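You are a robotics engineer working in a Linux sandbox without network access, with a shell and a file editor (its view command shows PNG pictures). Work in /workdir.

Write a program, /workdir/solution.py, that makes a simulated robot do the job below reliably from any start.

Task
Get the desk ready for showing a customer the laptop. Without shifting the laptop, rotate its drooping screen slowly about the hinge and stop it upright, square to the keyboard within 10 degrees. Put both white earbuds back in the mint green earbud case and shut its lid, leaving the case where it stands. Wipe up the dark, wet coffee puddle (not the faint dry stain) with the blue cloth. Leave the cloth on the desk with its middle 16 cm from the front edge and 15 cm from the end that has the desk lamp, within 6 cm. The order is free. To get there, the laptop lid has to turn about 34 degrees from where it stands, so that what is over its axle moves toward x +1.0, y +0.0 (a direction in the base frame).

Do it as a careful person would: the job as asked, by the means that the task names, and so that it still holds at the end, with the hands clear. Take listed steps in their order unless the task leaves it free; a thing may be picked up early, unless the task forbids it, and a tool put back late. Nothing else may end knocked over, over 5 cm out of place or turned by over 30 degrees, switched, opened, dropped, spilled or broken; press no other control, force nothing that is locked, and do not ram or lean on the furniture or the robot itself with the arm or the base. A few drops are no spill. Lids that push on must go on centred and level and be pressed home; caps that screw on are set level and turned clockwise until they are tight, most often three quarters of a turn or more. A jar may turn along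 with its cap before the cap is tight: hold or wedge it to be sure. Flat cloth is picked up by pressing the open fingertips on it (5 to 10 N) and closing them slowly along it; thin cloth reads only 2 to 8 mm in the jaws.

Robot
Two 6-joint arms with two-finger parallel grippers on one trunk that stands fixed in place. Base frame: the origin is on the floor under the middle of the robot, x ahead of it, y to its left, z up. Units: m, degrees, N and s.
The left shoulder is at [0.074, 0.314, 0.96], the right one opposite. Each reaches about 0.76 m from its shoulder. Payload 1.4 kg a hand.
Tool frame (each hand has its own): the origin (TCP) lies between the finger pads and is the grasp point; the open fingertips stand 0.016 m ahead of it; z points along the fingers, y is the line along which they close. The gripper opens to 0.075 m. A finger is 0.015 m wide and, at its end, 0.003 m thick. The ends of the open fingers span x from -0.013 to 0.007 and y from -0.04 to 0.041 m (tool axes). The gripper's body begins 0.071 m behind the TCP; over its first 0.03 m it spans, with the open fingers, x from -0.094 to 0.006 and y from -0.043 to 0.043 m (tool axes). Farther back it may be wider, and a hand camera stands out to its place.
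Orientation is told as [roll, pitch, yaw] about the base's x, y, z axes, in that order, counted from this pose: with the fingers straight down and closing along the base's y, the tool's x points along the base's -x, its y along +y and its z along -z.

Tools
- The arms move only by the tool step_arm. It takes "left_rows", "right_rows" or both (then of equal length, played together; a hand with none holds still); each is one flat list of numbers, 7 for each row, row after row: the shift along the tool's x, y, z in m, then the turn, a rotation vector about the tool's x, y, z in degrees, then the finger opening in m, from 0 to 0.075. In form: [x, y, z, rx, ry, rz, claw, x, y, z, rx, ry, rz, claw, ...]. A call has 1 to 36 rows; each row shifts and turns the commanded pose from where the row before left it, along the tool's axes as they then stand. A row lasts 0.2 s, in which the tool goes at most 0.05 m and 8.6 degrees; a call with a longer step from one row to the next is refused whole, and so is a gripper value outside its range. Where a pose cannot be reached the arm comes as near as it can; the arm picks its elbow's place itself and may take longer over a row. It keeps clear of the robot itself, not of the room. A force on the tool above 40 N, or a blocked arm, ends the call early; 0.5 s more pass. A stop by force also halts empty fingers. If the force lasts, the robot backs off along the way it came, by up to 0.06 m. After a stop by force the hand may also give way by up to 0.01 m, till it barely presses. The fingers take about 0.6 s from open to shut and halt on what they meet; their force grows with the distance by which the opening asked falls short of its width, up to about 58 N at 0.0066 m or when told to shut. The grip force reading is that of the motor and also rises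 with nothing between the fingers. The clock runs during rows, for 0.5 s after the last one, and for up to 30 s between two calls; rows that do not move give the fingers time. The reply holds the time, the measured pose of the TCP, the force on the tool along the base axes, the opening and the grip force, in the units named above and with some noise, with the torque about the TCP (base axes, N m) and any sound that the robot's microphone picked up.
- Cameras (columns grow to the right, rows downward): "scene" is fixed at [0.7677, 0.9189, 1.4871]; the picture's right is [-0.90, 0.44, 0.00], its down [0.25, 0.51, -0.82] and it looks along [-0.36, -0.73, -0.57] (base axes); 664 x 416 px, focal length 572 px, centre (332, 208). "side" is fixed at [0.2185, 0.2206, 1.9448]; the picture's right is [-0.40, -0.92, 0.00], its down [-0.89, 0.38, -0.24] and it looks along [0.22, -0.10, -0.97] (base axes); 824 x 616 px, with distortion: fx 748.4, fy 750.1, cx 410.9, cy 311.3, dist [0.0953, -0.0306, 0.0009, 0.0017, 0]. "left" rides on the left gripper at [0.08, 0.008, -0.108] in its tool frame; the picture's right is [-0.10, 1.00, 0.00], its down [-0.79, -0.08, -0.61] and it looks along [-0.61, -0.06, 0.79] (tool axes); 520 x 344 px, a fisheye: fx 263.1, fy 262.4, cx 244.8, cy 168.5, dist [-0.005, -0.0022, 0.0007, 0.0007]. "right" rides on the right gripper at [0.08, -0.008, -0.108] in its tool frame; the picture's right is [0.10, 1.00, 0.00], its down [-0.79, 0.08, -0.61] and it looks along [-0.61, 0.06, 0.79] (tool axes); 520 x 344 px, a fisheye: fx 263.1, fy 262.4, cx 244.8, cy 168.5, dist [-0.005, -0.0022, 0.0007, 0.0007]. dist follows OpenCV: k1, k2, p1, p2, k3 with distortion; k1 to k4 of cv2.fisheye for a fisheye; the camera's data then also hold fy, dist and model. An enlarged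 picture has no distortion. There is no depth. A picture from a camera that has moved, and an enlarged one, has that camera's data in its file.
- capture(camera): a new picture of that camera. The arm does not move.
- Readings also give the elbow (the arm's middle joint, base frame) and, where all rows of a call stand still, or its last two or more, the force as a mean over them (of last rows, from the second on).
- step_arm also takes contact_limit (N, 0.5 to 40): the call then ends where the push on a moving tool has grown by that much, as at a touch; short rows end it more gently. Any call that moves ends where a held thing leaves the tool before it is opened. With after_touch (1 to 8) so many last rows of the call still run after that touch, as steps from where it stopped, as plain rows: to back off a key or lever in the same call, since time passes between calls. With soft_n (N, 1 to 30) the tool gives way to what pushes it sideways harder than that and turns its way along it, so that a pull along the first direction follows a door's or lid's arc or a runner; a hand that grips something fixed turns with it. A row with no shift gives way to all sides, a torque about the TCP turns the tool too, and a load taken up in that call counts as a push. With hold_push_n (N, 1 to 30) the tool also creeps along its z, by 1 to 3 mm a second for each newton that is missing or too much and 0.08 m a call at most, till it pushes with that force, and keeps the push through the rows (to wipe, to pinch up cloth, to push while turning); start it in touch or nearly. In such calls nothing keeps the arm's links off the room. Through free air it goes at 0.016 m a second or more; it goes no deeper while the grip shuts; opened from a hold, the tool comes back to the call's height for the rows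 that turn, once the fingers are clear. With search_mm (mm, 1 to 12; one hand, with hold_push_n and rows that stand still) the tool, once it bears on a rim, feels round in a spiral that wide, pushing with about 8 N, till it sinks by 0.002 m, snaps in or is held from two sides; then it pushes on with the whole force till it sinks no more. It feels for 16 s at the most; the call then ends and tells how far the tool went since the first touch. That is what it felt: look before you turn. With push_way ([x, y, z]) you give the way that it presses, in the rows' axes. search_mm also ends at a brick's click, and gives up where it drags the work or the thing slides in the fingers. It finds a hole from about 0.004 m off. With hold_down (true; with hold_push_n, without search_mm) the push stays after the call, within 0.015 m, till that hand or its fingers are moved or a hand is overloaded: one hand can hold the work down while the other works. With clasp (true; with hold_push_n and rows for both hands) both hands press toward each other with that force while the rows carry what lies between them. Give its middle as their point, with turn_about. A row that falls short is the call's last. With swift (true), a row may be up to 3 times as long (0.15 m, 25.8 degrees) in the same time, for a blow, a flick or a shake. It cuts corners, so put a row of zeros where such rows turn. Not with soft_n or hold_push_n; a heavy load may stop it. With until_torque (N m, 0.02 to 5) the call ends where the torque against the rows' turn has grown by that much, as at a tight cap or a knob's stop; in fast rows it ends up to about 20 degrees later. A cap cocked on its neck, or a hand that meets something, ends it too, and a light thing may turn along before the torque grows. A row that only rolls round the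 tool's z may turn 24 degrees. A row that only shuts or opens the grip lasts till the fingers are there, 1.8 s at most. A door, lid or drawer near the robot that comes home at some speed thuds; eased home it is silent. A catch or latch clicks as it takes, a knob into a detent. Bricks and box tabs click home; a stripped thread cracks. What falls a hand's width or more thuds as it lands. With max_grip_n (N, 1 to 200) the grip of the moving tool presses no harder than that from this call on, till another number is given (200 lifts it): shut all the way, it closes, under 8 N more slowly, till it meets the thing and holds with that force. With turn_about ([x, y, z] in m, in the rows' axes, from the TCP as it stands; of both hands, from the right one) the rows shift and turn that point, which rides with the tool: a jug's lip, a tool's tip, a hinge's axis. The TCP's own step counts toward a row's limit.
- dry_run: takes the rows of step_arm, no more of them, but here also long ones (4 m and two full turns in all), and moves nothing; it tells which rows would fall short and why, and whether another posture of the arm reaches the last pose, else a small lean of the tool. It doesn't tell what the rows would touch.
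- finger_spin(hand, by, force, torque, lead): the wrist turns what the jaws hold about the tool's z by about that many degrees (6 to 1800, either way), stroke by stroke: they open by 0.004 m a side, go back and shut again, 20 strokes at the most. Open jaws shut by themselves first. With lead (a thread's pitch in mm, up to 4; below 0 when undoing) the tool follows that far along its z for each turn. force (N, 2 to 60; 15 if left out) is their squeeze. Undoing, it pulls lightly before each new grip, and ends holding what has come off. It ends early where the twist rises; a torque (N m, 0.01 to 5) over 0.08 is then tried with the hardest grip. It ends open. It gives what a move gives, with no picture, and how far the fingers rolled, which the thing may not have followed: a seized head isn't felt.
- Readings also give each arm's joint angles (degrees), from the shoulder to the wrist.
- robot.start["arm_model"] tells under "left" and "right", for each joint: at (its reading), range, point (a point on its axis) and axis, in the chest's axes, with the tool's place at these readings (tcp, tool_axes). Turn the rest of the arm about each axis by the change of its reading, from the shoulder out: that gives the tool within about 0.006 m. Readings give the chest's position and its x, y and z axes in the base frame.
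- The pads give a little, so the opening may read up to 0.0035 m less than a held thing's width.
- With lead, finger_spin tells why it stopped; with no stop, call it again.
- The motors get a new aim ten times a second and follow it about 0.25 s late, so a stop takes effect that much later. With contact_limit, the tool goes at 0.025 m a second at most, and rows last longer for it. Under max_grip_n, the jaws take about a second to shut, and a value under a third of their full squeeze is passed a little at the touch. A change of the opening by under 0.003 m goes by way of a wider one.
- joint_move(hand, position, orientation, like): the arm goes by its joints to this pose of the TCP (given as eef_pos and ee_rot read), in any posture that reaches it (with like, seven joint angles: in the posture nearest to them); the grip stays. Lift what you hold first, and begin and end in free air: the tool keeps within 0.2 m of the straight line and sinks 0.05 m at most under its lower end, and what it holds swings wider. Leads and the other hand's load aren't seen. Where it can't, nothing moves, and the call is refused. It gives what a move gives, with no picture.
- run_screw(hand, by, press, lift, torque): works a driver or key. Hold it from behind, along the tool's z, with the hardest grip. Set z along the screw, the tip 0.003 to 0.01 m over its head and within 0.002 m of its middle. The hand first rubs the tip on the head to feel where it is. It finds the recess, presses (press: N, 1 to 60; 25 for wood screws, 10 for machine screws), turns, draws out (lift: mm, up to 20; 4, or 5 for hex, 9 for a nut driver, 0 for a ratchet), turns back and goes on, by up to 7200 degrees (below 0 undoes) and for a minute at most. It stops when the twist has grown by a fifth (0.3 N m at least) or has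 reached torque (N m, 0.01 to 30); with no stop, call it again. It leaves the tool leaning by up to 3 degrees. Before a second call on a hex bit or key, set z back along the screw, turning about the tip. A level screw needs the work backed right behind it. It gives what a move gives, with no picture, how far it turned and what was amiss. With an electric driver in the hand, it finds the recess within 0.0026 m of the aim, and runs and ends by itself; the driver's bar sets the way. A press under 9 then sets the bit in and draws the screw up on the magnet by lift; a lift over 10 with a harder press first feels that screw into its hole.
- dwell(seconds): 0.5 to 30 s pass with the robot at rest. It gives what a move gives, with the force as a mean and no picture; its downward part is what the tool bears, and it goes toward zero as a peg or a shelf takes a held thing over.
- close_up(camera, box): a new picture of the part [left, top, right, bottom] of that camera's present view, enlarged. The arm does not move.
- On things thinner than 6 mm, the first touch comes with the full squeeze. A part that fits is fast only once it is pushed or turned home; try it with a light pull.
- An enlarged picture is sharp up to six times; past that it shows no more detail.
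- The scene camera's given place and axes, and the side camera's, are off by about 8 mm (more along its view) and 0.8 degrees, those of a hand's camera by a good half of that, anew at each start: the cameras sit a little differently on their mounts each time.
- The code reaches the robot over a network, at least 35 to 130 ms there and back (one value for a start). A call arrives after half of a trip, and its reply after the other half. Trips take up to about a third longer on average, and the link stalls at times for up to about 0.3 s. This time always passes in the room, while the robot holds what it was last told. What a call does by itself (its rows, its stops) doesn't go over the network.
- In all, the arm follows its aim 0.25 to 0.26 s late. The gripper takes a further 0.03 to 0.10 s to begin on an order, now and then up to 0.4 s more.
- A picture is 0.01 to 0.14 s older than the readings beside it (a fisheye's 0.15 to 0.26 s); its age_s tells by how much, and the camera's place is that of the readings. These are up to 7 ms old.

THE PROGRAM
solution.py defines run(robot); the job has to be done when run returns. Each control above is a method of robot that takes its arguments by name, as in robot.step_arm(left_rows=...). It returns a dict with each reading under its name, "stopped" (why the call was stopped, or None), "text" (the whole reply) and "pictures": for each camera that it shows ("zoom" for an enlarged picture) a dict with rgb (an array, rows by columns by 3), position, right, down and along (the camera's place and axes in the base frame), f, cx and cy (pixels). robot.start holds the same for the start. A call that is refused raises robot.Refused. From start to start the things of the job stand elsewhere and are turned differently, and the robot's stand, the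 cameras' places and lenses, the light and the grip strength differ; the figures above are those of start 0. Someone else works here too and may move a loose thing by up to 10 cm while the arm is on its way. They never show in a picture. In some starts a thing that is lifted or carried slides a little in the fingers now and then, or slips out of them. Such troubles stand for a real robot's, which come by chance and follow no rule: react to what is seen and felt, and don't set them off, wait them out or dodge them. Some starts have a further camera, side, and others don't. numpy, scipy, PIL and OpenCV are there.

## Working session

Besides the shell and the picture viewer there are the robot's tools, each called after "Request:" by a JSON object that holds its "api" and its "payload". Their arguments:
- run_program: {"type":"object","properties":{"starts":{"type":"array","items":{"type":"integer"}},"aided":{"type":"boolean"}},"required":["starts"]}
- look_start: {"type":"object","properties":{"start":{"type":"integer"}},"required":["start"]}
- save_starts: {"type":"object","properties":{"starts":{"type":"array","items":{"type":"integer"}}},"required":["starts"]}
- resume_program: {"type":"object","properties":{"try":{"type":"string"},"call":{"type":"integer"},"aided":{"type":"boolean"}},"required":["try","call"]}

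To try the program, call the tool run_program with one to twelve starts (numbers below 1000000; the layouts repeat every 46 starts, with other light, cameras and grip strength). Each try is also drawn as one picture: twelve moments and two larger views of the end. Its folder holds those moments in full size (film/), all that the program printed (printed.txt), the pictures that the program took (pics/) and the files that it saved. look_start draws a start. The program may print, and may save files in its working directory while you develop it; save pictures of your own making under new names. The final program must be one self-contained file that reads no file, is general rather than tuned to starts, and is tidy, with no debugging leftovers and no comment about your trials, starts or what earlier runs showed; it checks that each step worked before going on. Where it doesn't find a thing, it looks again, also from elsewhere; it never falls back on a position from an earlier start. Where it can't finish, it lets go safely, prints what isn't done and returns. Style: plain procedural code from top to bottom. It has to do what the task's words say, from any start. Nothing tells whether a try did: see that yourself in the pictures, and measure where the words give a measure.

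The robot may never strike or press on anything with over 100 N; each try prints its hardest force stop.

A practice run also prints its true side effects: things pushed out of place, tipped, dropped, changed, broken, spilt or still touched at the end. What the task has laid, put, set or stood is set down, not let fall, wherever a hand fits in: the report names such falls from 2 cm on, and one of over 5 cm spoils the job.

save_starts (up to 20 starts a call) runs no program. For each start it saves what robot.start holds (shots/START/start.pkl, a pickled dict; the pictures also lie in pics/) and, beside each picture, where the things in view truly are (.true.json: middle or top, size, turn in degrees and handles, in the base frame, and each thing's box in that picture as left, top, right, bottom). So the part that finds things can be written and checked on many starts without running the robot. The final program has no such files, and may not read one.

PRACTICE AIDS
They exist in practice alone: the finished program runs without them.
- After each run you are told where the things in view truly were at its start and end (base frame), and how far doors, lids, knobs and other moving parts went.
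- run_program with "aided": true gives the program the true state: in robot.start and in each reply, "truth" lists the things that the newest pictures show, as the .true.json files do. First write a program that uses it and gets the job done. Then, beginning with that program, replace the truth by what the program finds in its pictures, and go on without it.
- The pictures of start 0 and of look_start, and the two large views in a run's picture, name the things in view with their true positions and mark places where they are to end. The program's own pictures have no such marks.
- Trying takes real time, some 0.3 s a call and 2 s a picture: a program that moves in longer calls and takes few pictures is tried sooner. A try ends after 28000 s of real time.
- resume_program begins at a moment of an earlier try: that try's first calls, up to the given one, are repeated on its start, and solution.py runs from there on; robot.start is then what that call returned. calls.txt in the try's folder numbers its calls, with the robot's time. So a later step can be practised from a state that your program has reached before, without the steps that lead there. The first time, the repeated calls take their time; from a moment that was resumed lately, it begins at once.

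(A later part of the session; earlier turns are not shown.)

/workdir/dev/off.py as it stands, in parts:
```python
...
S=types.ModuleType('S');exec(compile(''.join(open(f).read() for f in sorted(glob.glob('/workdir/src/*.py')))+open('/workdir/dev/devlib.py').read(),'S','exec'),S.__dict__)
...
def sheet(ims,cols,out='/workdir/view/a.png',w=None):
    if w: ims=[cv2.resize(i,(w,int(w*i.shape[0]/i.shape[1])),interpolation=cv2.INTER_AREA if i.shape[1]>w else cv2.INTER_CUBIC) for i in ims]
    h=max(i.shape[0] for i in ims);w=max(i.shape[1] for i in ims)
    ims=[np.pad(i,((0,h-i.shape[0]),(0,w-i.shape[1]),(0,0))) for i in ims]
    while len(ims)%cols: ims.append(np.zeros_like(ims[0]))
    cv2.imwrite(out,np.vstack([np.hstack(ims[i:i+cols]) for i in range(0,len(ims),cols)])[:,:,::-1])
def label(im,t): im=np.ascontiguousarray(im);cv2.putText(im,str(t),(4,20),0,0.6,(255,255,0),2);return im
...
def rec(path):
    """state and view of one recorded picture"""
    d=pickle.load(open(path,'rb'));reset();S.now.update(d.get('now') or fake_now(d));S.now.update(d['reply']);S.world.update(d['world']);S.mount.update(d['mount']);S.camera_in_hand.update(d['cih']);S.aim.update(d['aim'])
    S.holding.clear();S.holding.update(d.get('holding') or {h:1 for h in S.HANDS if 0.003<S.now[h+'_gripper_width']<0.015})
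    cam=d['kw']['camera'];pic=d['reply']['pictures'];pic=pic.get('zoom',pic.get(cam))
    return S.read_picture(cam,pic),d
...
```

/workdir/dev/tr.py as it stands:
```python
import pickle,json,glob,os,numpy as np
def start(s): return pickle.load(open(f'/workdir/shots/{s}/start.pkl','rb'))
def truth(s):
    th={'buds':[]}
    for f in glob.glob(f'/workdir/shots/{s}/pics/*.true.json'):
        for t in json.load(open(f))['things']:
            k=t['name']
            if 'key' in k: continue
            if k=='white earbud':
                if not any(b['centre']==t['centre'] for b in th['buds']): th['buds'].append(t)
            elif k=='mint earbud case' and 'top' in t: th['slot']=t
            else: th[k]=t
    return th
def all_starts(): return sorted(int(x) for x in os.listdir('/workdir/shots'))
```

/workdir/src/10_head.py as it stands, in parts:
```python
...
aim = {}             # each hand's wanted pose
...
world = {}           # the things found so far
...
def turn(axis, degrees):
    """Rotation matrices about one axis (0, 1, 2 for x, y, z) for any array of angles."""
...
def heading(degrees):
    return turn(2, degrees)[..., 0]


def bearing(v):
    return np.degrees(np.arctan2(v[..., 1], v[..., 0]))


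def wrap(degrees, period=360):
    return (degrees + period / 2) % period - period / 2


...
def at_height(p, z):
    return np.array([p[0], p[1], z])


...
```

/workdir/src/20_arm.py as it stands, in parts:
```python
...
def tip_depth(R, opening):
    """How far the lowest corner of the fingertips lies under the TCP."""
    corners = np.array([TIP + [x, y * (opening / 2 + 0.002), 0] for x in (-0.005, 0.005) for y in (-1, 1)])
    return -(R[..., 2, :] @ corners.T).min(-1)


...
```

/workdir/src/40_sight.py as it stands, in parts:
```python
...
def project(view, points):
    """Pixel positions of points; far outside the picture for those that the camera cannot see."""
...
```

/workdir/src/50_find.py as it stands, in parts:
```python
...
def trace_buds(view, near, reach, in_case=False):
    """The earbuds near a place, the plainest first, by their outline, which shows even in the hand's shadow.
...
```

```bash
cd /workdir && cat > dev/t18.py <<'EOF'
from off import *
from scipy.optimize import least_squares
# head outline in see_bud pictures: ellipse in the plane normal to the sight
ims=[]
for run in sys.argv[1:]:
  for f in sorted(glob.glob(f'/workdir/runs/{run}/rec*.pkl')):
    v,d=rec(f)
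    if d['tag']!='see_bud': continue
    h=v['camera'];p,R,w=v['hand'];low=p[2]-S.tip_depth(R,w)
    touch=low<0.7585 or (S.aim[h][0][2]-S.tip_depth(R,w)<0.757)
    z=low+0.0056 if touch else S.BUD_Z
    k=S.world['buds'][0]
    found=S.trace_buds(v,S.at_height(k['at'],z),0.02 if touch else 0.045)
    b=found[0]
    good=[x for x in found if abs(S.wrap(x['yaw']-k['yaw']))<45]
    if good: b=good[0]
    s=b['at']-v['position'];D=np.linalg.norm(s);s/=D
    a=np.cross(s,S.UP);a/=np.linalg.norm(a);u=np.cross(a,s)
    ang=np.radians(np.arange(0,360,5));rs=np.arange(0.003,0.0095,0.00005)
    dirs=np.cos(ang)[:,None]*a+np.sin(ang)[:,None]*u
    P=b['at']+rs[:,None,None]*dirs
    px=S.project(v,P).astype(np.float32)
    img=np.log(cv2.GaussianBlur(v['rgb'].astype(np.float32).mean(-1),(0,0),1.0)+6)
    prof=cv2.remap(img,px[...,0],px[...,1],cv2.INTER_LINEAR)
    g=-(np.roll(prof,-6,0)-np.roll(prof,6,0));g[:6]=g[-6:]=0
    i=np.abs(g).argmax(0);st=np.abs(g).max(0);r=rs[i]
    stem=S.heading(b['yaw']);sd=np.arctan2(stem@u,stem@a)
    ok=(np.abs(S.wrap(np.degrees(ang-sd)))>50)&(st>0.08)
    X,Y=r*np.cos(ang)*1e3,r*np.sin(ang)*1e3
    e=lambda q:((np.hypot((X-q[0])/q[2],(Y-q[1])/q[3])-1)*6)[ok]
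    q=least_squares(e,[0,0,6.5,6],loss='cauchy',f_scale=0.15).x
    el=np.degrees(np.arcsin(-s[2]))
    print(run,f[-7:-4],h[0],'T' if touch else '-','h %.0f el %.0f D %.0f rel yaw %.0f  a %.2f b %.2f  n %d rms %.2f'%((low-.75)*1e3,el,D*1e3,S.wrap(b['yaw']-S.bearing(s)),q[2],q[3],ok.sum(),np.median(np.abs(e(q)))))
    im=np.ascontiguousarray(np.clip(v['rgb']*1.5,0,255).astype(np.uint8))
    for pt in S.project(v,b['at']+r[ok,None]*dirs[ok]): cv2.circle(im,(int(round(pt[0])),int(round(pt[1]))),1,(255,0,0),-1)
    c=S.project(v,b['at']).astype(int);n=int(0.016*v['f']/D);im=np.pad(im,((n,n),(n,n),(0,0)))[c[1]:c[1]+2*n,c[0]:c[0]+2*n]
    if im.size: ims.append(label(cv2.resize(im,(200,200)),run[-2:]+' '+f[-7:-4]))
sheet(ims[:48],8)
EOF
python3 dev/t18.py 021_start8 022_start3 022_start42 022_start7 022_start5 | head -60
```

```text
021_start8 010 l - h 79 el 52 D 204 rel yaw -171  a 6.55 b 7.40  n 52 rms 0.07
021_start8 011 l - h 24 el 41 D 161 rel yaw -177  a 6.52 b 7.29  n 52 rms 0.07
021_start8 012 l T h 3 el 34 D 148 rel yaw -175  a 6.20 b 6.87  n 52 rms 0.05
021_start8 013 l T h 3 el 34 D 148 rel yaw -176  a 6.24 b 6.80  n 52 rms 0.06
021_start8 018 l - h 72 el 59 D 220 rel yaw 3  a 6.59 b 7.74  n 52 rms 0.07
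021_start8 019 l - h 23 el 56 D 169 rel yaw -2  a 6.56 b 7.62  n 52 rms 0.05
021_start8 020 l T h 3 el 52 D 148 rel yaw -3  a 6.29 b 7.29  n 52 rms 0.06
021_start8 021 l T h 3 el 52 D 148 rel yaw -3  a 6.28 b 7.26  n 52 rms 0.07
021_start8 022 l T h 4 el 51 D 149 rel yaw 0  a 6.26 b 7.31  n 52 rms 0.07
022_start3 011 l - h 79 el 57 D 189 rel yaw 178  a 6.05 b 6.87  n 52 rms 0.09
022_start3 012 l - h 30 el 48 D 162 rel yaw 178  a 6.07 b 6.84  n 52 rms 0.09
022_start3 013 l T h -3 el 39 D 149 rel yaw -179  a 6.09 b 6.94  n 52 rms 0.06
022_start3 014 l T h -3 el 41 D 141 rel yaw -178  a 6.16 b 6.93  n 52 rms 0.06
022_start3 019 r - h 78 el 51 D 205 rel yaw -3  a 6.25 b 7.08  n 52 rms 0.06
022_start3 020 r - h 25 el 39 D 168 rel yaw 4  a 6.21 b 7.09  n 52 rms 0.07
022_start3 021 r T h 1 el 33 D 152 rel yaw 2  a 6.15 b 6.65  n 52 rms 0.07
022_start3 022 r T h 1 el 33 D 150 rel yaw 2  a 6.02 b 6.50  n 52 rms 0.10
022_start42 011 r - h 73 el 68 D 220 rel yaw -8  a 6.24 b 7.08  n 52 rms 0.08
022_start42 012 r - h 23 el 70 D 175 rel yaw 0  a 6.25 b 6.92  n 52 rms 0.10
022_start42 013 r T h -1 el 67 D 153 rel yaw -5  a 6.17 b 7.07  n 52 rms 0.08
022_start42 014 r T h -0 el 67 D 153 rel yaw -0  a 6.16 b 6.88  n 52 rms 0.09
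022_start42 019 r - h 76 el 58 D 210 rel yaw 174  a 6.27 b 7.14  n 52 rms 0.06
022_start42 020 r - h 25 el 50 D 168 rel yaw 178  a 6.23 b 7.09  n 52 rms 0.09
022_start42 021 r T h -1 el 44 D 151 rel yaw 179  a 6.21 b 6.96  n 52 rms 0.08
022_start42 022 r T h -1 el 46 D 145 rel yaw 177  a 6.20 b 7.00  n 52 rms 0.11
022_start42 023 r T h -1 el 45 D 146 rel yaw 177  a 6.22 b 6.97  n 52 rms 0.11
022_start42 024 r T h -1 el 44 D 149 rel yaw 178  a 6.19 b 6.95  n 52 rms 0.09
022_start7 011 r - h 78 el 57 D 210 rel yaw -164  a 6.38 b 6.97  n 52 rms 0.08
022_start7 012 r - h 27 el 53 D 157 rel yaw 173  a 6.38 b 7.34  n 52 rms 0.11
022_start7 013 r T h 2 el 46 D 135 rel yaw 175  a 6.14 b 7.15  n 52 rms 0.09
022_start7 014 r T h 2 el 46 D 137 rel yaw 173  a 6.14 b 7.13  n 52 rms 0.09
022_start7 019 r - h 75 el 61 D 197 rel yaw 13  a 6.15 b 7.41  n 52 rms 0.11
022_start7 020 r - h 27 el 52 D 158 rel yaw -7  a 6.31 b 7.19  n 52 rms 0.06
022_start7 021 r T h 2 el 46 D 136 rel yaw -4  a 6.11 b 6.73  n 52 rms 0.12
022_start7 022 r T h 2 el 46 D 137 rel yaw -6  a 6.02 b 6.97  n 52 rms 0.12
022_start5 011 r - h 77 el 63 D 203 rel yaw 178  a 6.23 b 7.06  n 52 rms 0.06
022_start5 012 r - h 29 el 50 D 174 rel yaw 179  a 6.14 b 6.83  n 52 rms 0.09
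022_start5 013 r T h -4 el 42 D 160 rel yaw 178  a 6.23 b 6.91  n 51 rms 0.08
022_start5 014 r T h -4 el 44 D 151 rel yaw 175  a 6.25 b 6.75  n 52 rms 0.08
022_start5 019 r - h 80 el 43 D 171 rel yaw 164  a 5.96 b 5.75  n 52 rms 0.08
022_start5 020 r - h 44 el 27 D 169 rel yaw 170  a 5.92 b 5.57  n 52 rms 0.06
022_start5 021 r T h -8 el 15 D 162 rel yaw 32  a 9.06 b 8.47  n 29 rms 0.96
022_start5 022 r T h -8 el 15 D 156 rel yaw 5  a 870.26 b 153704.67  n 36 rms 0.00
022_start5 025 r - h 75 el 43 D 163 rel yaw 160  a 5.81 b 5.61  n 52 rms 0.07
022_start5 026 r - h 34 el 26 D 159 rel yaw 172  a 5.56 b 5.21  n 52 rms 0.08
022_start5 027 r T h -8 el 14 D 163 rel yaw -166  a 5.93 b 5.85  n 51 rms 0.11
022_start5 028 r T h -8 el 14 D 156 rel yaw 10  a 5.29 b 6.85  n 52 rms 0.33
022_start5 029 r T h -9 el 15 D 153 rel yaw -4  a 1246.14 b 153737.76  n 44 rms 0.00
022_start5 030 r T h -8 el 14 D 156 rel yaw 9  a 5.72 b 6.58  n 52 rms 0.52
022_start5 033 r - h 76 el 42 D 168 rel yaw 169  a 5.86 b 5.81  n 52 rms 0.06
022_start5 034 r - h 45 el 30 D 155 rel yaw 171  a 5.49 b 5.33  n 52 rms 0.07
022_start5 035 r T h -9 el 15 D 167 rel yaw -170  a 5.88 b 5.59  n 52 rms 0.11
022_start5 036 r T h -10 el 15 D 157 rel yaw 0  a 1144.28 b 204908.00  n 44 rms 0.00
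022_start5 037 r T h -9 el 14 D 156 rel yaw -10  a 24796.96 b 460950.76  n 44 rms 0.00
022_start5 038 r T h -9 el 15 D 158 rel yaw 1  a 6.30 b 6.79  n 47 rms 1.11
022_start5 041 r - h 73 el 41 D 168 rel yaw 167  a 5.85 b 5.84  n 52 rms 0.06
022_start5 042 r - h 42 el 30 D 148 rel yaw 179  a 5.29 b 5.30  n 52 rms 0.07
022_start5 043 r T h -9 el 14 D 171 rel yaw -172  a 5.75 b 5.67  n 52 rms 0.13
022_start5 044 r T h -9 el 15 D 152 rel yaw 19  a 153774.92 b 3466.65  n 49 rms 0.00
022_start5 047 r - h 76 el 41 D 167 rel yaw 168  a 5.84 b 5.81  n 52 rms 0.07
```

View /workdir/view/a.png

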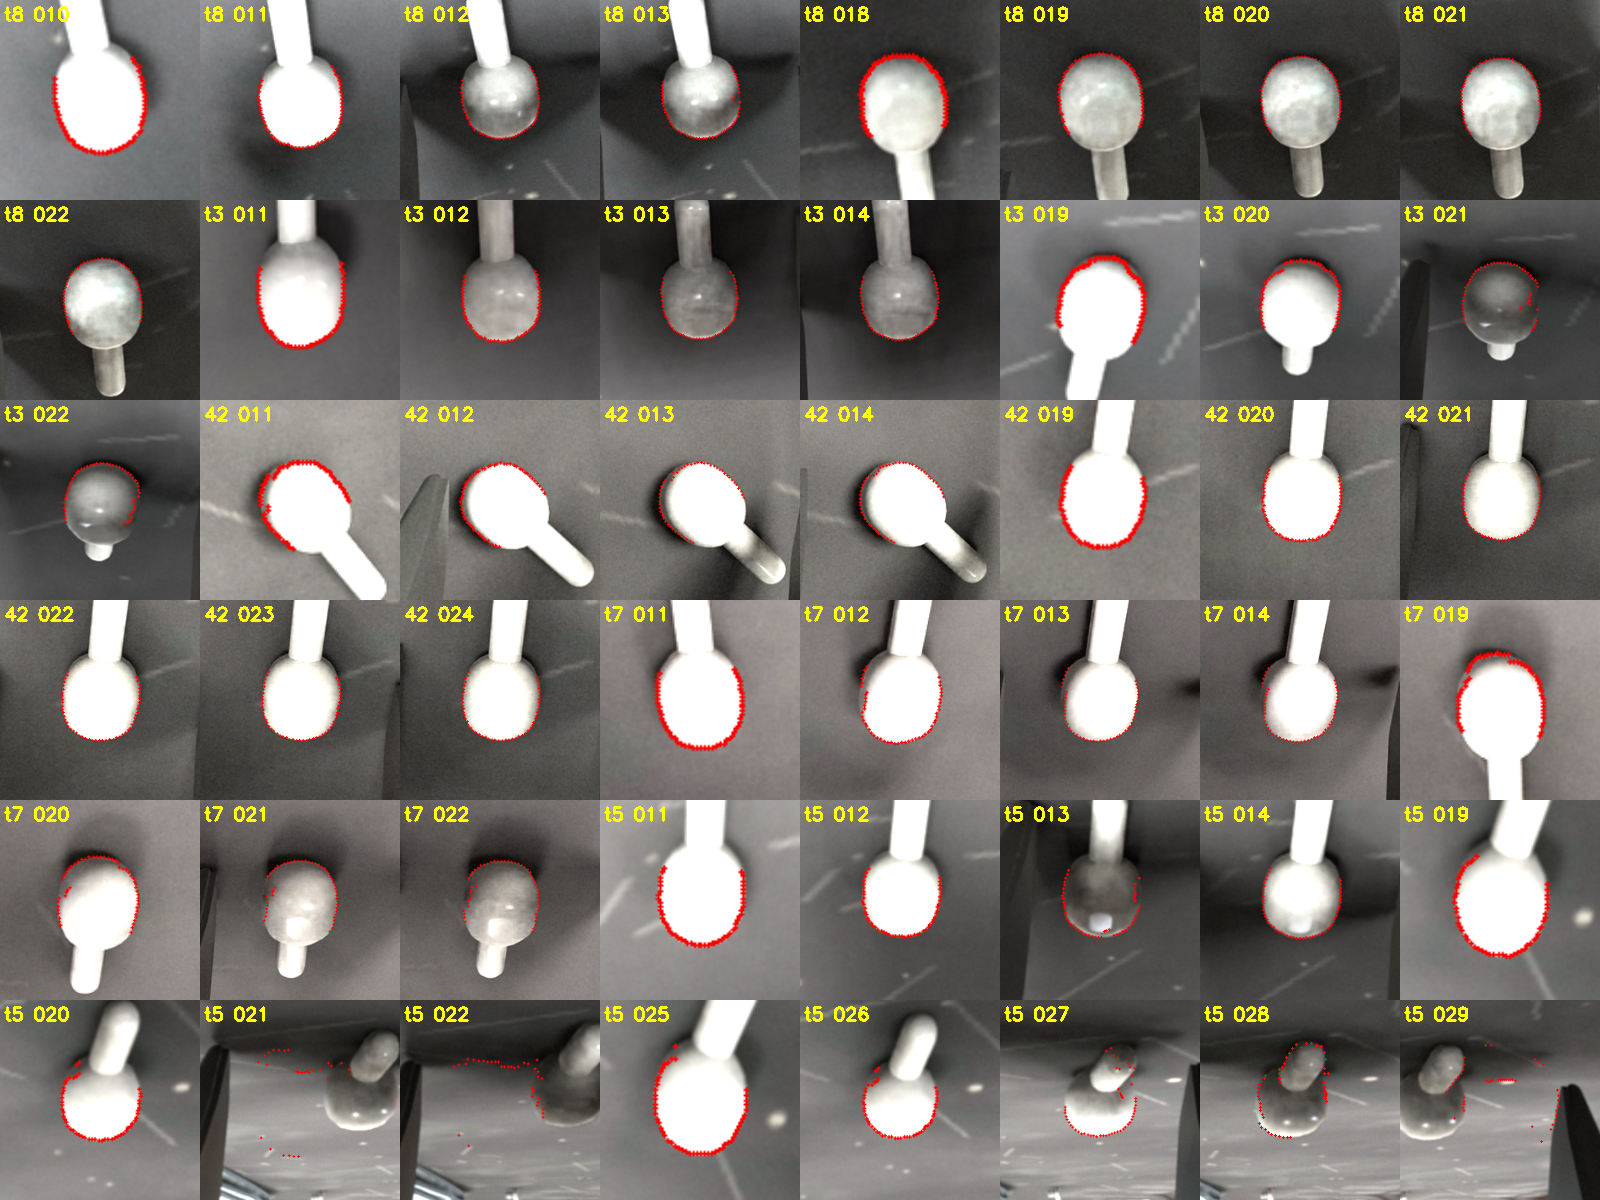

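```bash
cd /workdir
cat > dev/t19.py <<'EOF'
from off import *
from scipy.optimize import least_squares
import scipy.sparse as sp
items=[]
for run in sys.argv[1:]:
  for f in sorted(glob.glob(f'/workdir/runs/{run}/rec*.pkl')):
    v,d=rec(f)
    if d['tag']!='see_bud': continue
    h=v['camera'];p,R,w=v['hand'];low=p[2]-S.tip_depth(R,w)
    touch=low<0.7585 or (S.aim[h][0][2]-S.tip_depth(R,w)<0.757)
    z=low+0.0056 if touch else S.BUD_Z
    k=S.world['buds'][0]
    found=S.trace_buds(v,S.at_height(k['at'],z),0.02 if touch else 0.045)
    if run=='022_start5' and int(f[-7:-4])>=19: good=[x for x in found if abs(S.wrap(x['yaw']-190))<35 and x['edges']>0.78]
    else: good=[x for x in found if abs(S.wrap(x['yaw']-k['yaw']))<45]
    if not good: continue
    v={k:v[k] for k in v if k not in('layers',)}
    v['img']=cv2.GaussianBlur(v['rgb'].astype(np.float32).mean(-1),(0,0),1.0)
    items.append(dict(v=v,x=np.r_[good[0]['at']*1e3,good[0]['yaw']],z=z*1e3,touch=touch,name=run[-2:]+' '+f[-7:-4]))
def shape(P,x,v):
    A,B,C,m,r,L,phi,z0=P
    c=x[:3]*1e-3;s=c-v['position'];s/=np.linalg.norm(s)
    M=S.turn(2,x[3])@S.turn(1,phi)
    ac=np.cross(s,M[:,0]);ac/=np.linalg.norm(ac);al=np.cross(ac,s)
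    ang=np.radians(np.arange(0,360,10))[:,None];u=np.cos(ang)*al+np.sin(ang)*ac
    w=(u@M)*[A,B,C];h=(np.abs(w)**m).sum(1,keepdims=True)**(1/m)
    head=(np.sign(w)*np.abs(w/h)**(m-1)*[A,B,C])@M.T
    ax=lambda t:np.asarray(t)[...,None]*M[:,0]+z0*M[:,2]
    t=np.linspace(8,L,6);cap=u[np.r_[-6:7:2]]
    stem=np.vstack([ax(t)+r*ac,ax(t)-r*ac,ax(L)+r*cap]);su=np.vstack([np.tile(ac,(6,1)),np.tile(-ac,(6,1)),cap])
    okh=~((np.abs(head@ac)<r+0.8)&(head@al>0)&(head@al<ax(L)@al+r+.8))
    oks=(stem@u.T-h[:,0]).max(1)>0.8
    return c+np.vstack([head,stem])*1e-3,np.vstack([u,su]),np.r_[okh,oks]
P=np.array([7.5,6.2,5.6,1.8,2.6,19.5,6,0.])
for it,span in enumerate((1.6,1.0,0.7,0.5)):
    for I in items:
        v=I['v'];pts,u,ok=shape(P,I['x'],v);st=np.arange(-span-.3,span+.301,0.03)
        px=S.project(v,pts+st[:,None,None]*1e-3*u).astype(np.float32)
        prof=cv2.remap(v['img'],px[...,0],px[...,1],cv2.INTER_LINEAR)
        g=np.abs(prof[20:]-prof[:-20]);i=g.argmax(0);n=np.arange(len(u))
        I['px']=px[i+10,n];I['ok']=ok&(g.max(0)/(prof.mean(0)+6)>0.1)&(i>0)&(i<len(g)-1)
        nn=px[-1]-px[0];I['n']=nn/np.sum(nn**2,1,keepdims=True)*(st[-1]-st[0])
    def one(P,x,I):
        pts=shape(P,x,I['v'])[0];e=((I['px']-S.project(I['v'],pts))*I['n']).sum(1)*I['ok']
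        return np.r_[e/(1+(e/0.2)**2)**0.35,(x[2]-I['z'])*(0.15 if I['touch'] else 0.005)]
    def res(X): return np.concatenate([one(X[:8],X[8+4*i:12+4*i],I) for i,I in enumerate(items)])
    X=np.r_[P,np.concatenate([I['x'] for I in items])];N=len(one(P,items[0]['x'],items[0]))
    J=np.hstack([np.ones((N*len(items),8)),np.kron(np.eye(len(items)),np.ones((N,4)))])
    X=least_squares(res,X,jac_sparsity=J,x_scale='jac',max_nfev=40,tr_options=dict(atol=1e-10,btol=1e-10,maxiter=3000)).x;P=X[:8]
    for i,I in enumerate(items): I['x']=X[8+4*i:12+4*i]
    print(P.round(2),np.sqrt(np.mean(res(X)**2)).round(3))
ims=[]
for I in items:
    I['touch'],t=False,I['touch'];x=least_squares(lambda x:one(P,x,I),I['x']).x;v=I['v'];s=x[:3]*1e-3-v['position'];D=np.linalg.norm(s);el=np.degrees(np.arcsin(-s[2]/D))
    print(I['name'],'T' if t else '-','el %.0f'%el,x.round(1),'dz %.1f drange %.1f n %d'%(x[2]-I['z'],-(x[2]-I['z'])*D/-s[2],I['ok'].sum()))
    im=np.ascontiguousarray(np.clip(v['rgb']*1.3,0,255).astype(np.uint8));pts,u,ok=shape(P,x,v)
    for pt in S.project(v,pts[ok]): cv2.circle(im,(int(round(pt[0])),int(round(pt[1]))),1,(255,0,0),-1)
    c=S.project(v,x[:3]*1e-3+0.006*S.heading(x[3])).astype(int);n=int(0.017*v['f']/D);im=np.pad(im,((n,n),(n,n),(0,0)))[c[1]:c[1]+2*n,c[0]:c[0]+2*n]
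    if im.size: ims.append(label(cv2.resize(im,(200,200)),I['name']))
sheet(ims[:36:2]+ims[-14:],8)
EOF
time python3 dev/t19.py 021_start8 022_start3 022_start42 022_start7 022_start5
```

```text
[ 7.1   5.97  5.77  1.8   2.45 18.5  -0.76 -2.97] 0.113
[ 6.94  5.96  5.85  1.77  2.47 18.08 -3.14 -3.57] 0.109
[ 6.88  5.97  5.94  1.77  2.48 17.95 -3.36 -3.61] 0.096
[ 6.86  5.97  5.97  1.78  2.48 17.86 -3.62 -3.67] 0.085
t8 010 - el 52 [564.7 102.6 764.9 211. ] dz 9.3 drange -11.8 n 48
t8 011 - el 41 [562.  103.6 761.7 211.1] dz 6.1 drange -9.4 n 47
t8 012 T el 34 [560.5 104.1 759.9 210.8] dz 1.2 drange -2.2 n 49
t8 013 T el 34 [560.3 104.  760.  210.9] dz 1.1 drange -2.0 n 49
t8 018 - el 59 [404.2 -82.1 768.7 255.4] dz 13.1 drange -15.3 n 44
t8 019 - el 56 [401.3 -81.6 764.9 255.6] dz 9.3 drange -11.2 n 43
t8 020 T el 52 [399.8 -81.7 762.1 255.6] dz 3.3 drange -4.2 n 39
t8 021 T el 52 [401.  -80.2 762.8 255.8] dz 3.8 drange -4.8 n 39
t8 022 T el 51 [401.1 -80.8 762.8 255.6] dz 3.6 drange -4.6 n 38
t3 011 - el 57 [564.6  88.2 753.6 139.8] dz -2.0 drange 2.4 n 44
t3 012 - el 48 [570.3  91.6 754.1 140.3] dz -1.5 drange 2.1 n 48
t3 013 T el 39 [572.4  89.7 752.6 140. ] dz -0.3 drange 0.5 n 48
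t3 014 T el 41 [574.   88.5 753.4 140.2] dz 0.4 drange -0.7 n 48
t3 019 - el 50 [517.2  40.8 753.6  77.3] dz -2.0 drange 2.6 n 44
t3 020 - el 39 [517.6  37.1 756.8  77.2] dz 1.2 drange -1.9 n 38
t3 021 T el 33 [519.1  35.  755.5  77.3] dz -0.7 drange 1.3 n 37
t3 022 T el 33 [518.6  37.1 755.3  77.5] dz -1.0 drange 1.8 n 35
42 011 - el 68 [ 203.6 -259.   756.2  127. ] dz 0.6 drange -0.6 n 39
42 012 - el 69 [ 202.6 -258.6  755.4  126.7] dz -0.2 drange 0.2 n 45
42 013 T el 66 [ 202.4 -257.7  753.3  125.4] dz -1.6 drange 1.8 n 45
42 014 T el 66 [ 202.3 -257.8  753.9  125.6] dz -1.3 drange 1.4 n 44
42 019 - el 59 [ 368.4 -247.4  759.6  210.4] dz 4.0 drange -4.7 n 48
42 020 - el 50 [ 367.9 -248.3  759.   210.1] dz 3.4 drange -4.4 n 47
42 021 T el 44 [ 370.4 -248.6  754.9  209.7] dz 0.4 drange -0.6 n 43
42 022 T el 46 [ 370.3 -246.5  754.8  210.2] dz 0.3 drange -0.4 n 43
42 023 T el 45 [ 370.8 -248.   754.6  209.9] dz -0.1 drange 0.2 n 42
42 024 T el 44 [ 371.4 -245.6  753.6  210.2] dz -1.0 drange 1.4 n 43
t7 011 - el 57 [ 445.  -258.6  762.7  261.8] dz 7.1 drange -8.5 n 47
t7 012 - el 53 [ 442.2 -259.2  760.1  261.6] dz 4.5 drange -5.6 n 46
t7 013 T el 47 [ 439.5 -259.4  758.2  261.1] dz 0.4 drange -0.6 n 45
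t7 014 T el 46 [ 439.3 -259.4  758.6  261.4] dz 0.6 drange -0.8 n 45
t7 019 - el 60 [ 351.7 -239.9  753.2  113.9] dz -2.4 drange 2.8 n 45
t7 020 - el 52 [ 350.6 -245.5  757.8  114.5] dz 2.2 drange -2.9 n 42
t7 021 T el 46 [ 348.9 -244.8  755.9  114.1] dz -1.9 drange 2.6 n 39
t7 022 T el 45 [ 349.  -245.4  756.1  114.2] dz -1.8 drange 2.5 n 42
t5 011 - el 64 [ 452.9 -137.   754.8  240.9] dz -0.8 drange 0.8 n 48
t5 012 - el 50 [ 455.7 -134.7  751.2  240.9] dz -4.4 drange 5.8 n 47
t5 013 T el 42 [ 455.2 -135.5  753.7  240.6] dz 1.8 drange -2.7 n 39
t5 014 T el 45 [ 457.5 -132.1  751.4  240.5] dz -0.7 drange 1.0 n 44
t5 019 - el 43 [624.8  14.9 749.  173.3] dz -6.6 drange 9.7 n 42
t5 020 - el 27 [626.2  17.9 751.7 173.2] dz -3.9 drange 8.6 n 46
t5 025 - el 43 [622.3  14.9 746.3 173.1] dz -9.3 drange 13.6 n 40
t5 026 - el 26 [623.5  16.  747.2 173.4] dz -8.4 drange 19.3 n 43
t5 027 T el 14 [620.4  14.2 744.1 203.4] dz -3.1 drange 12.2 n 34
t5 033 - el 42 [625.6  25.7 747.6 179.8] dz -8.0 drange 12.0 n 43
t5 034 - el 30 [624.2  23.9 745.4 179.8] dz -10.2 drange 20.3 n 43
t5 035 T el 15 [623.   24.2 743.4 203.6] dz -3.0 drange 11.9 n 28
t5 041 - el 41 [625.7  25.4 747.5 179.8] dz -8.1 drange 12.3 n 42
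t5 043 T el 14 [616.6  24.2 744.6 190.9] dz -2.3 drange 9.3 n 27
t5 047 - el 41 [627.1  28.9 747.8 185.5] dz -7.8 drange 11.9 n 45
t5 048 - el 27 [625.6  28.6 746.3 185.7] dz -9.3 drange 20.7 n 45
t5 049 T el 15 [626.2  28.3 743.  214.8] dz -3.4 drange 13.1 n 32
t5 054 - el 41 [627.6  29.6 747.7 185.4] dz -7.9 drange 12.0 n 43
t5 055 - el 26 [628.   30.7 748.5 185.7] dz -7.1 drange 16.1 n 43
t5 056 T el 15 [627.4  28.3 743.2 231. ] dz -3.1 drange 11.9 n 29
t5 062 - el 40 [638.1  45.1 747.4 189.8] dz -8.2 drange 12.9 n 45
real	1m52.707s
user	1m47.065s
sys	0m10.497s
```

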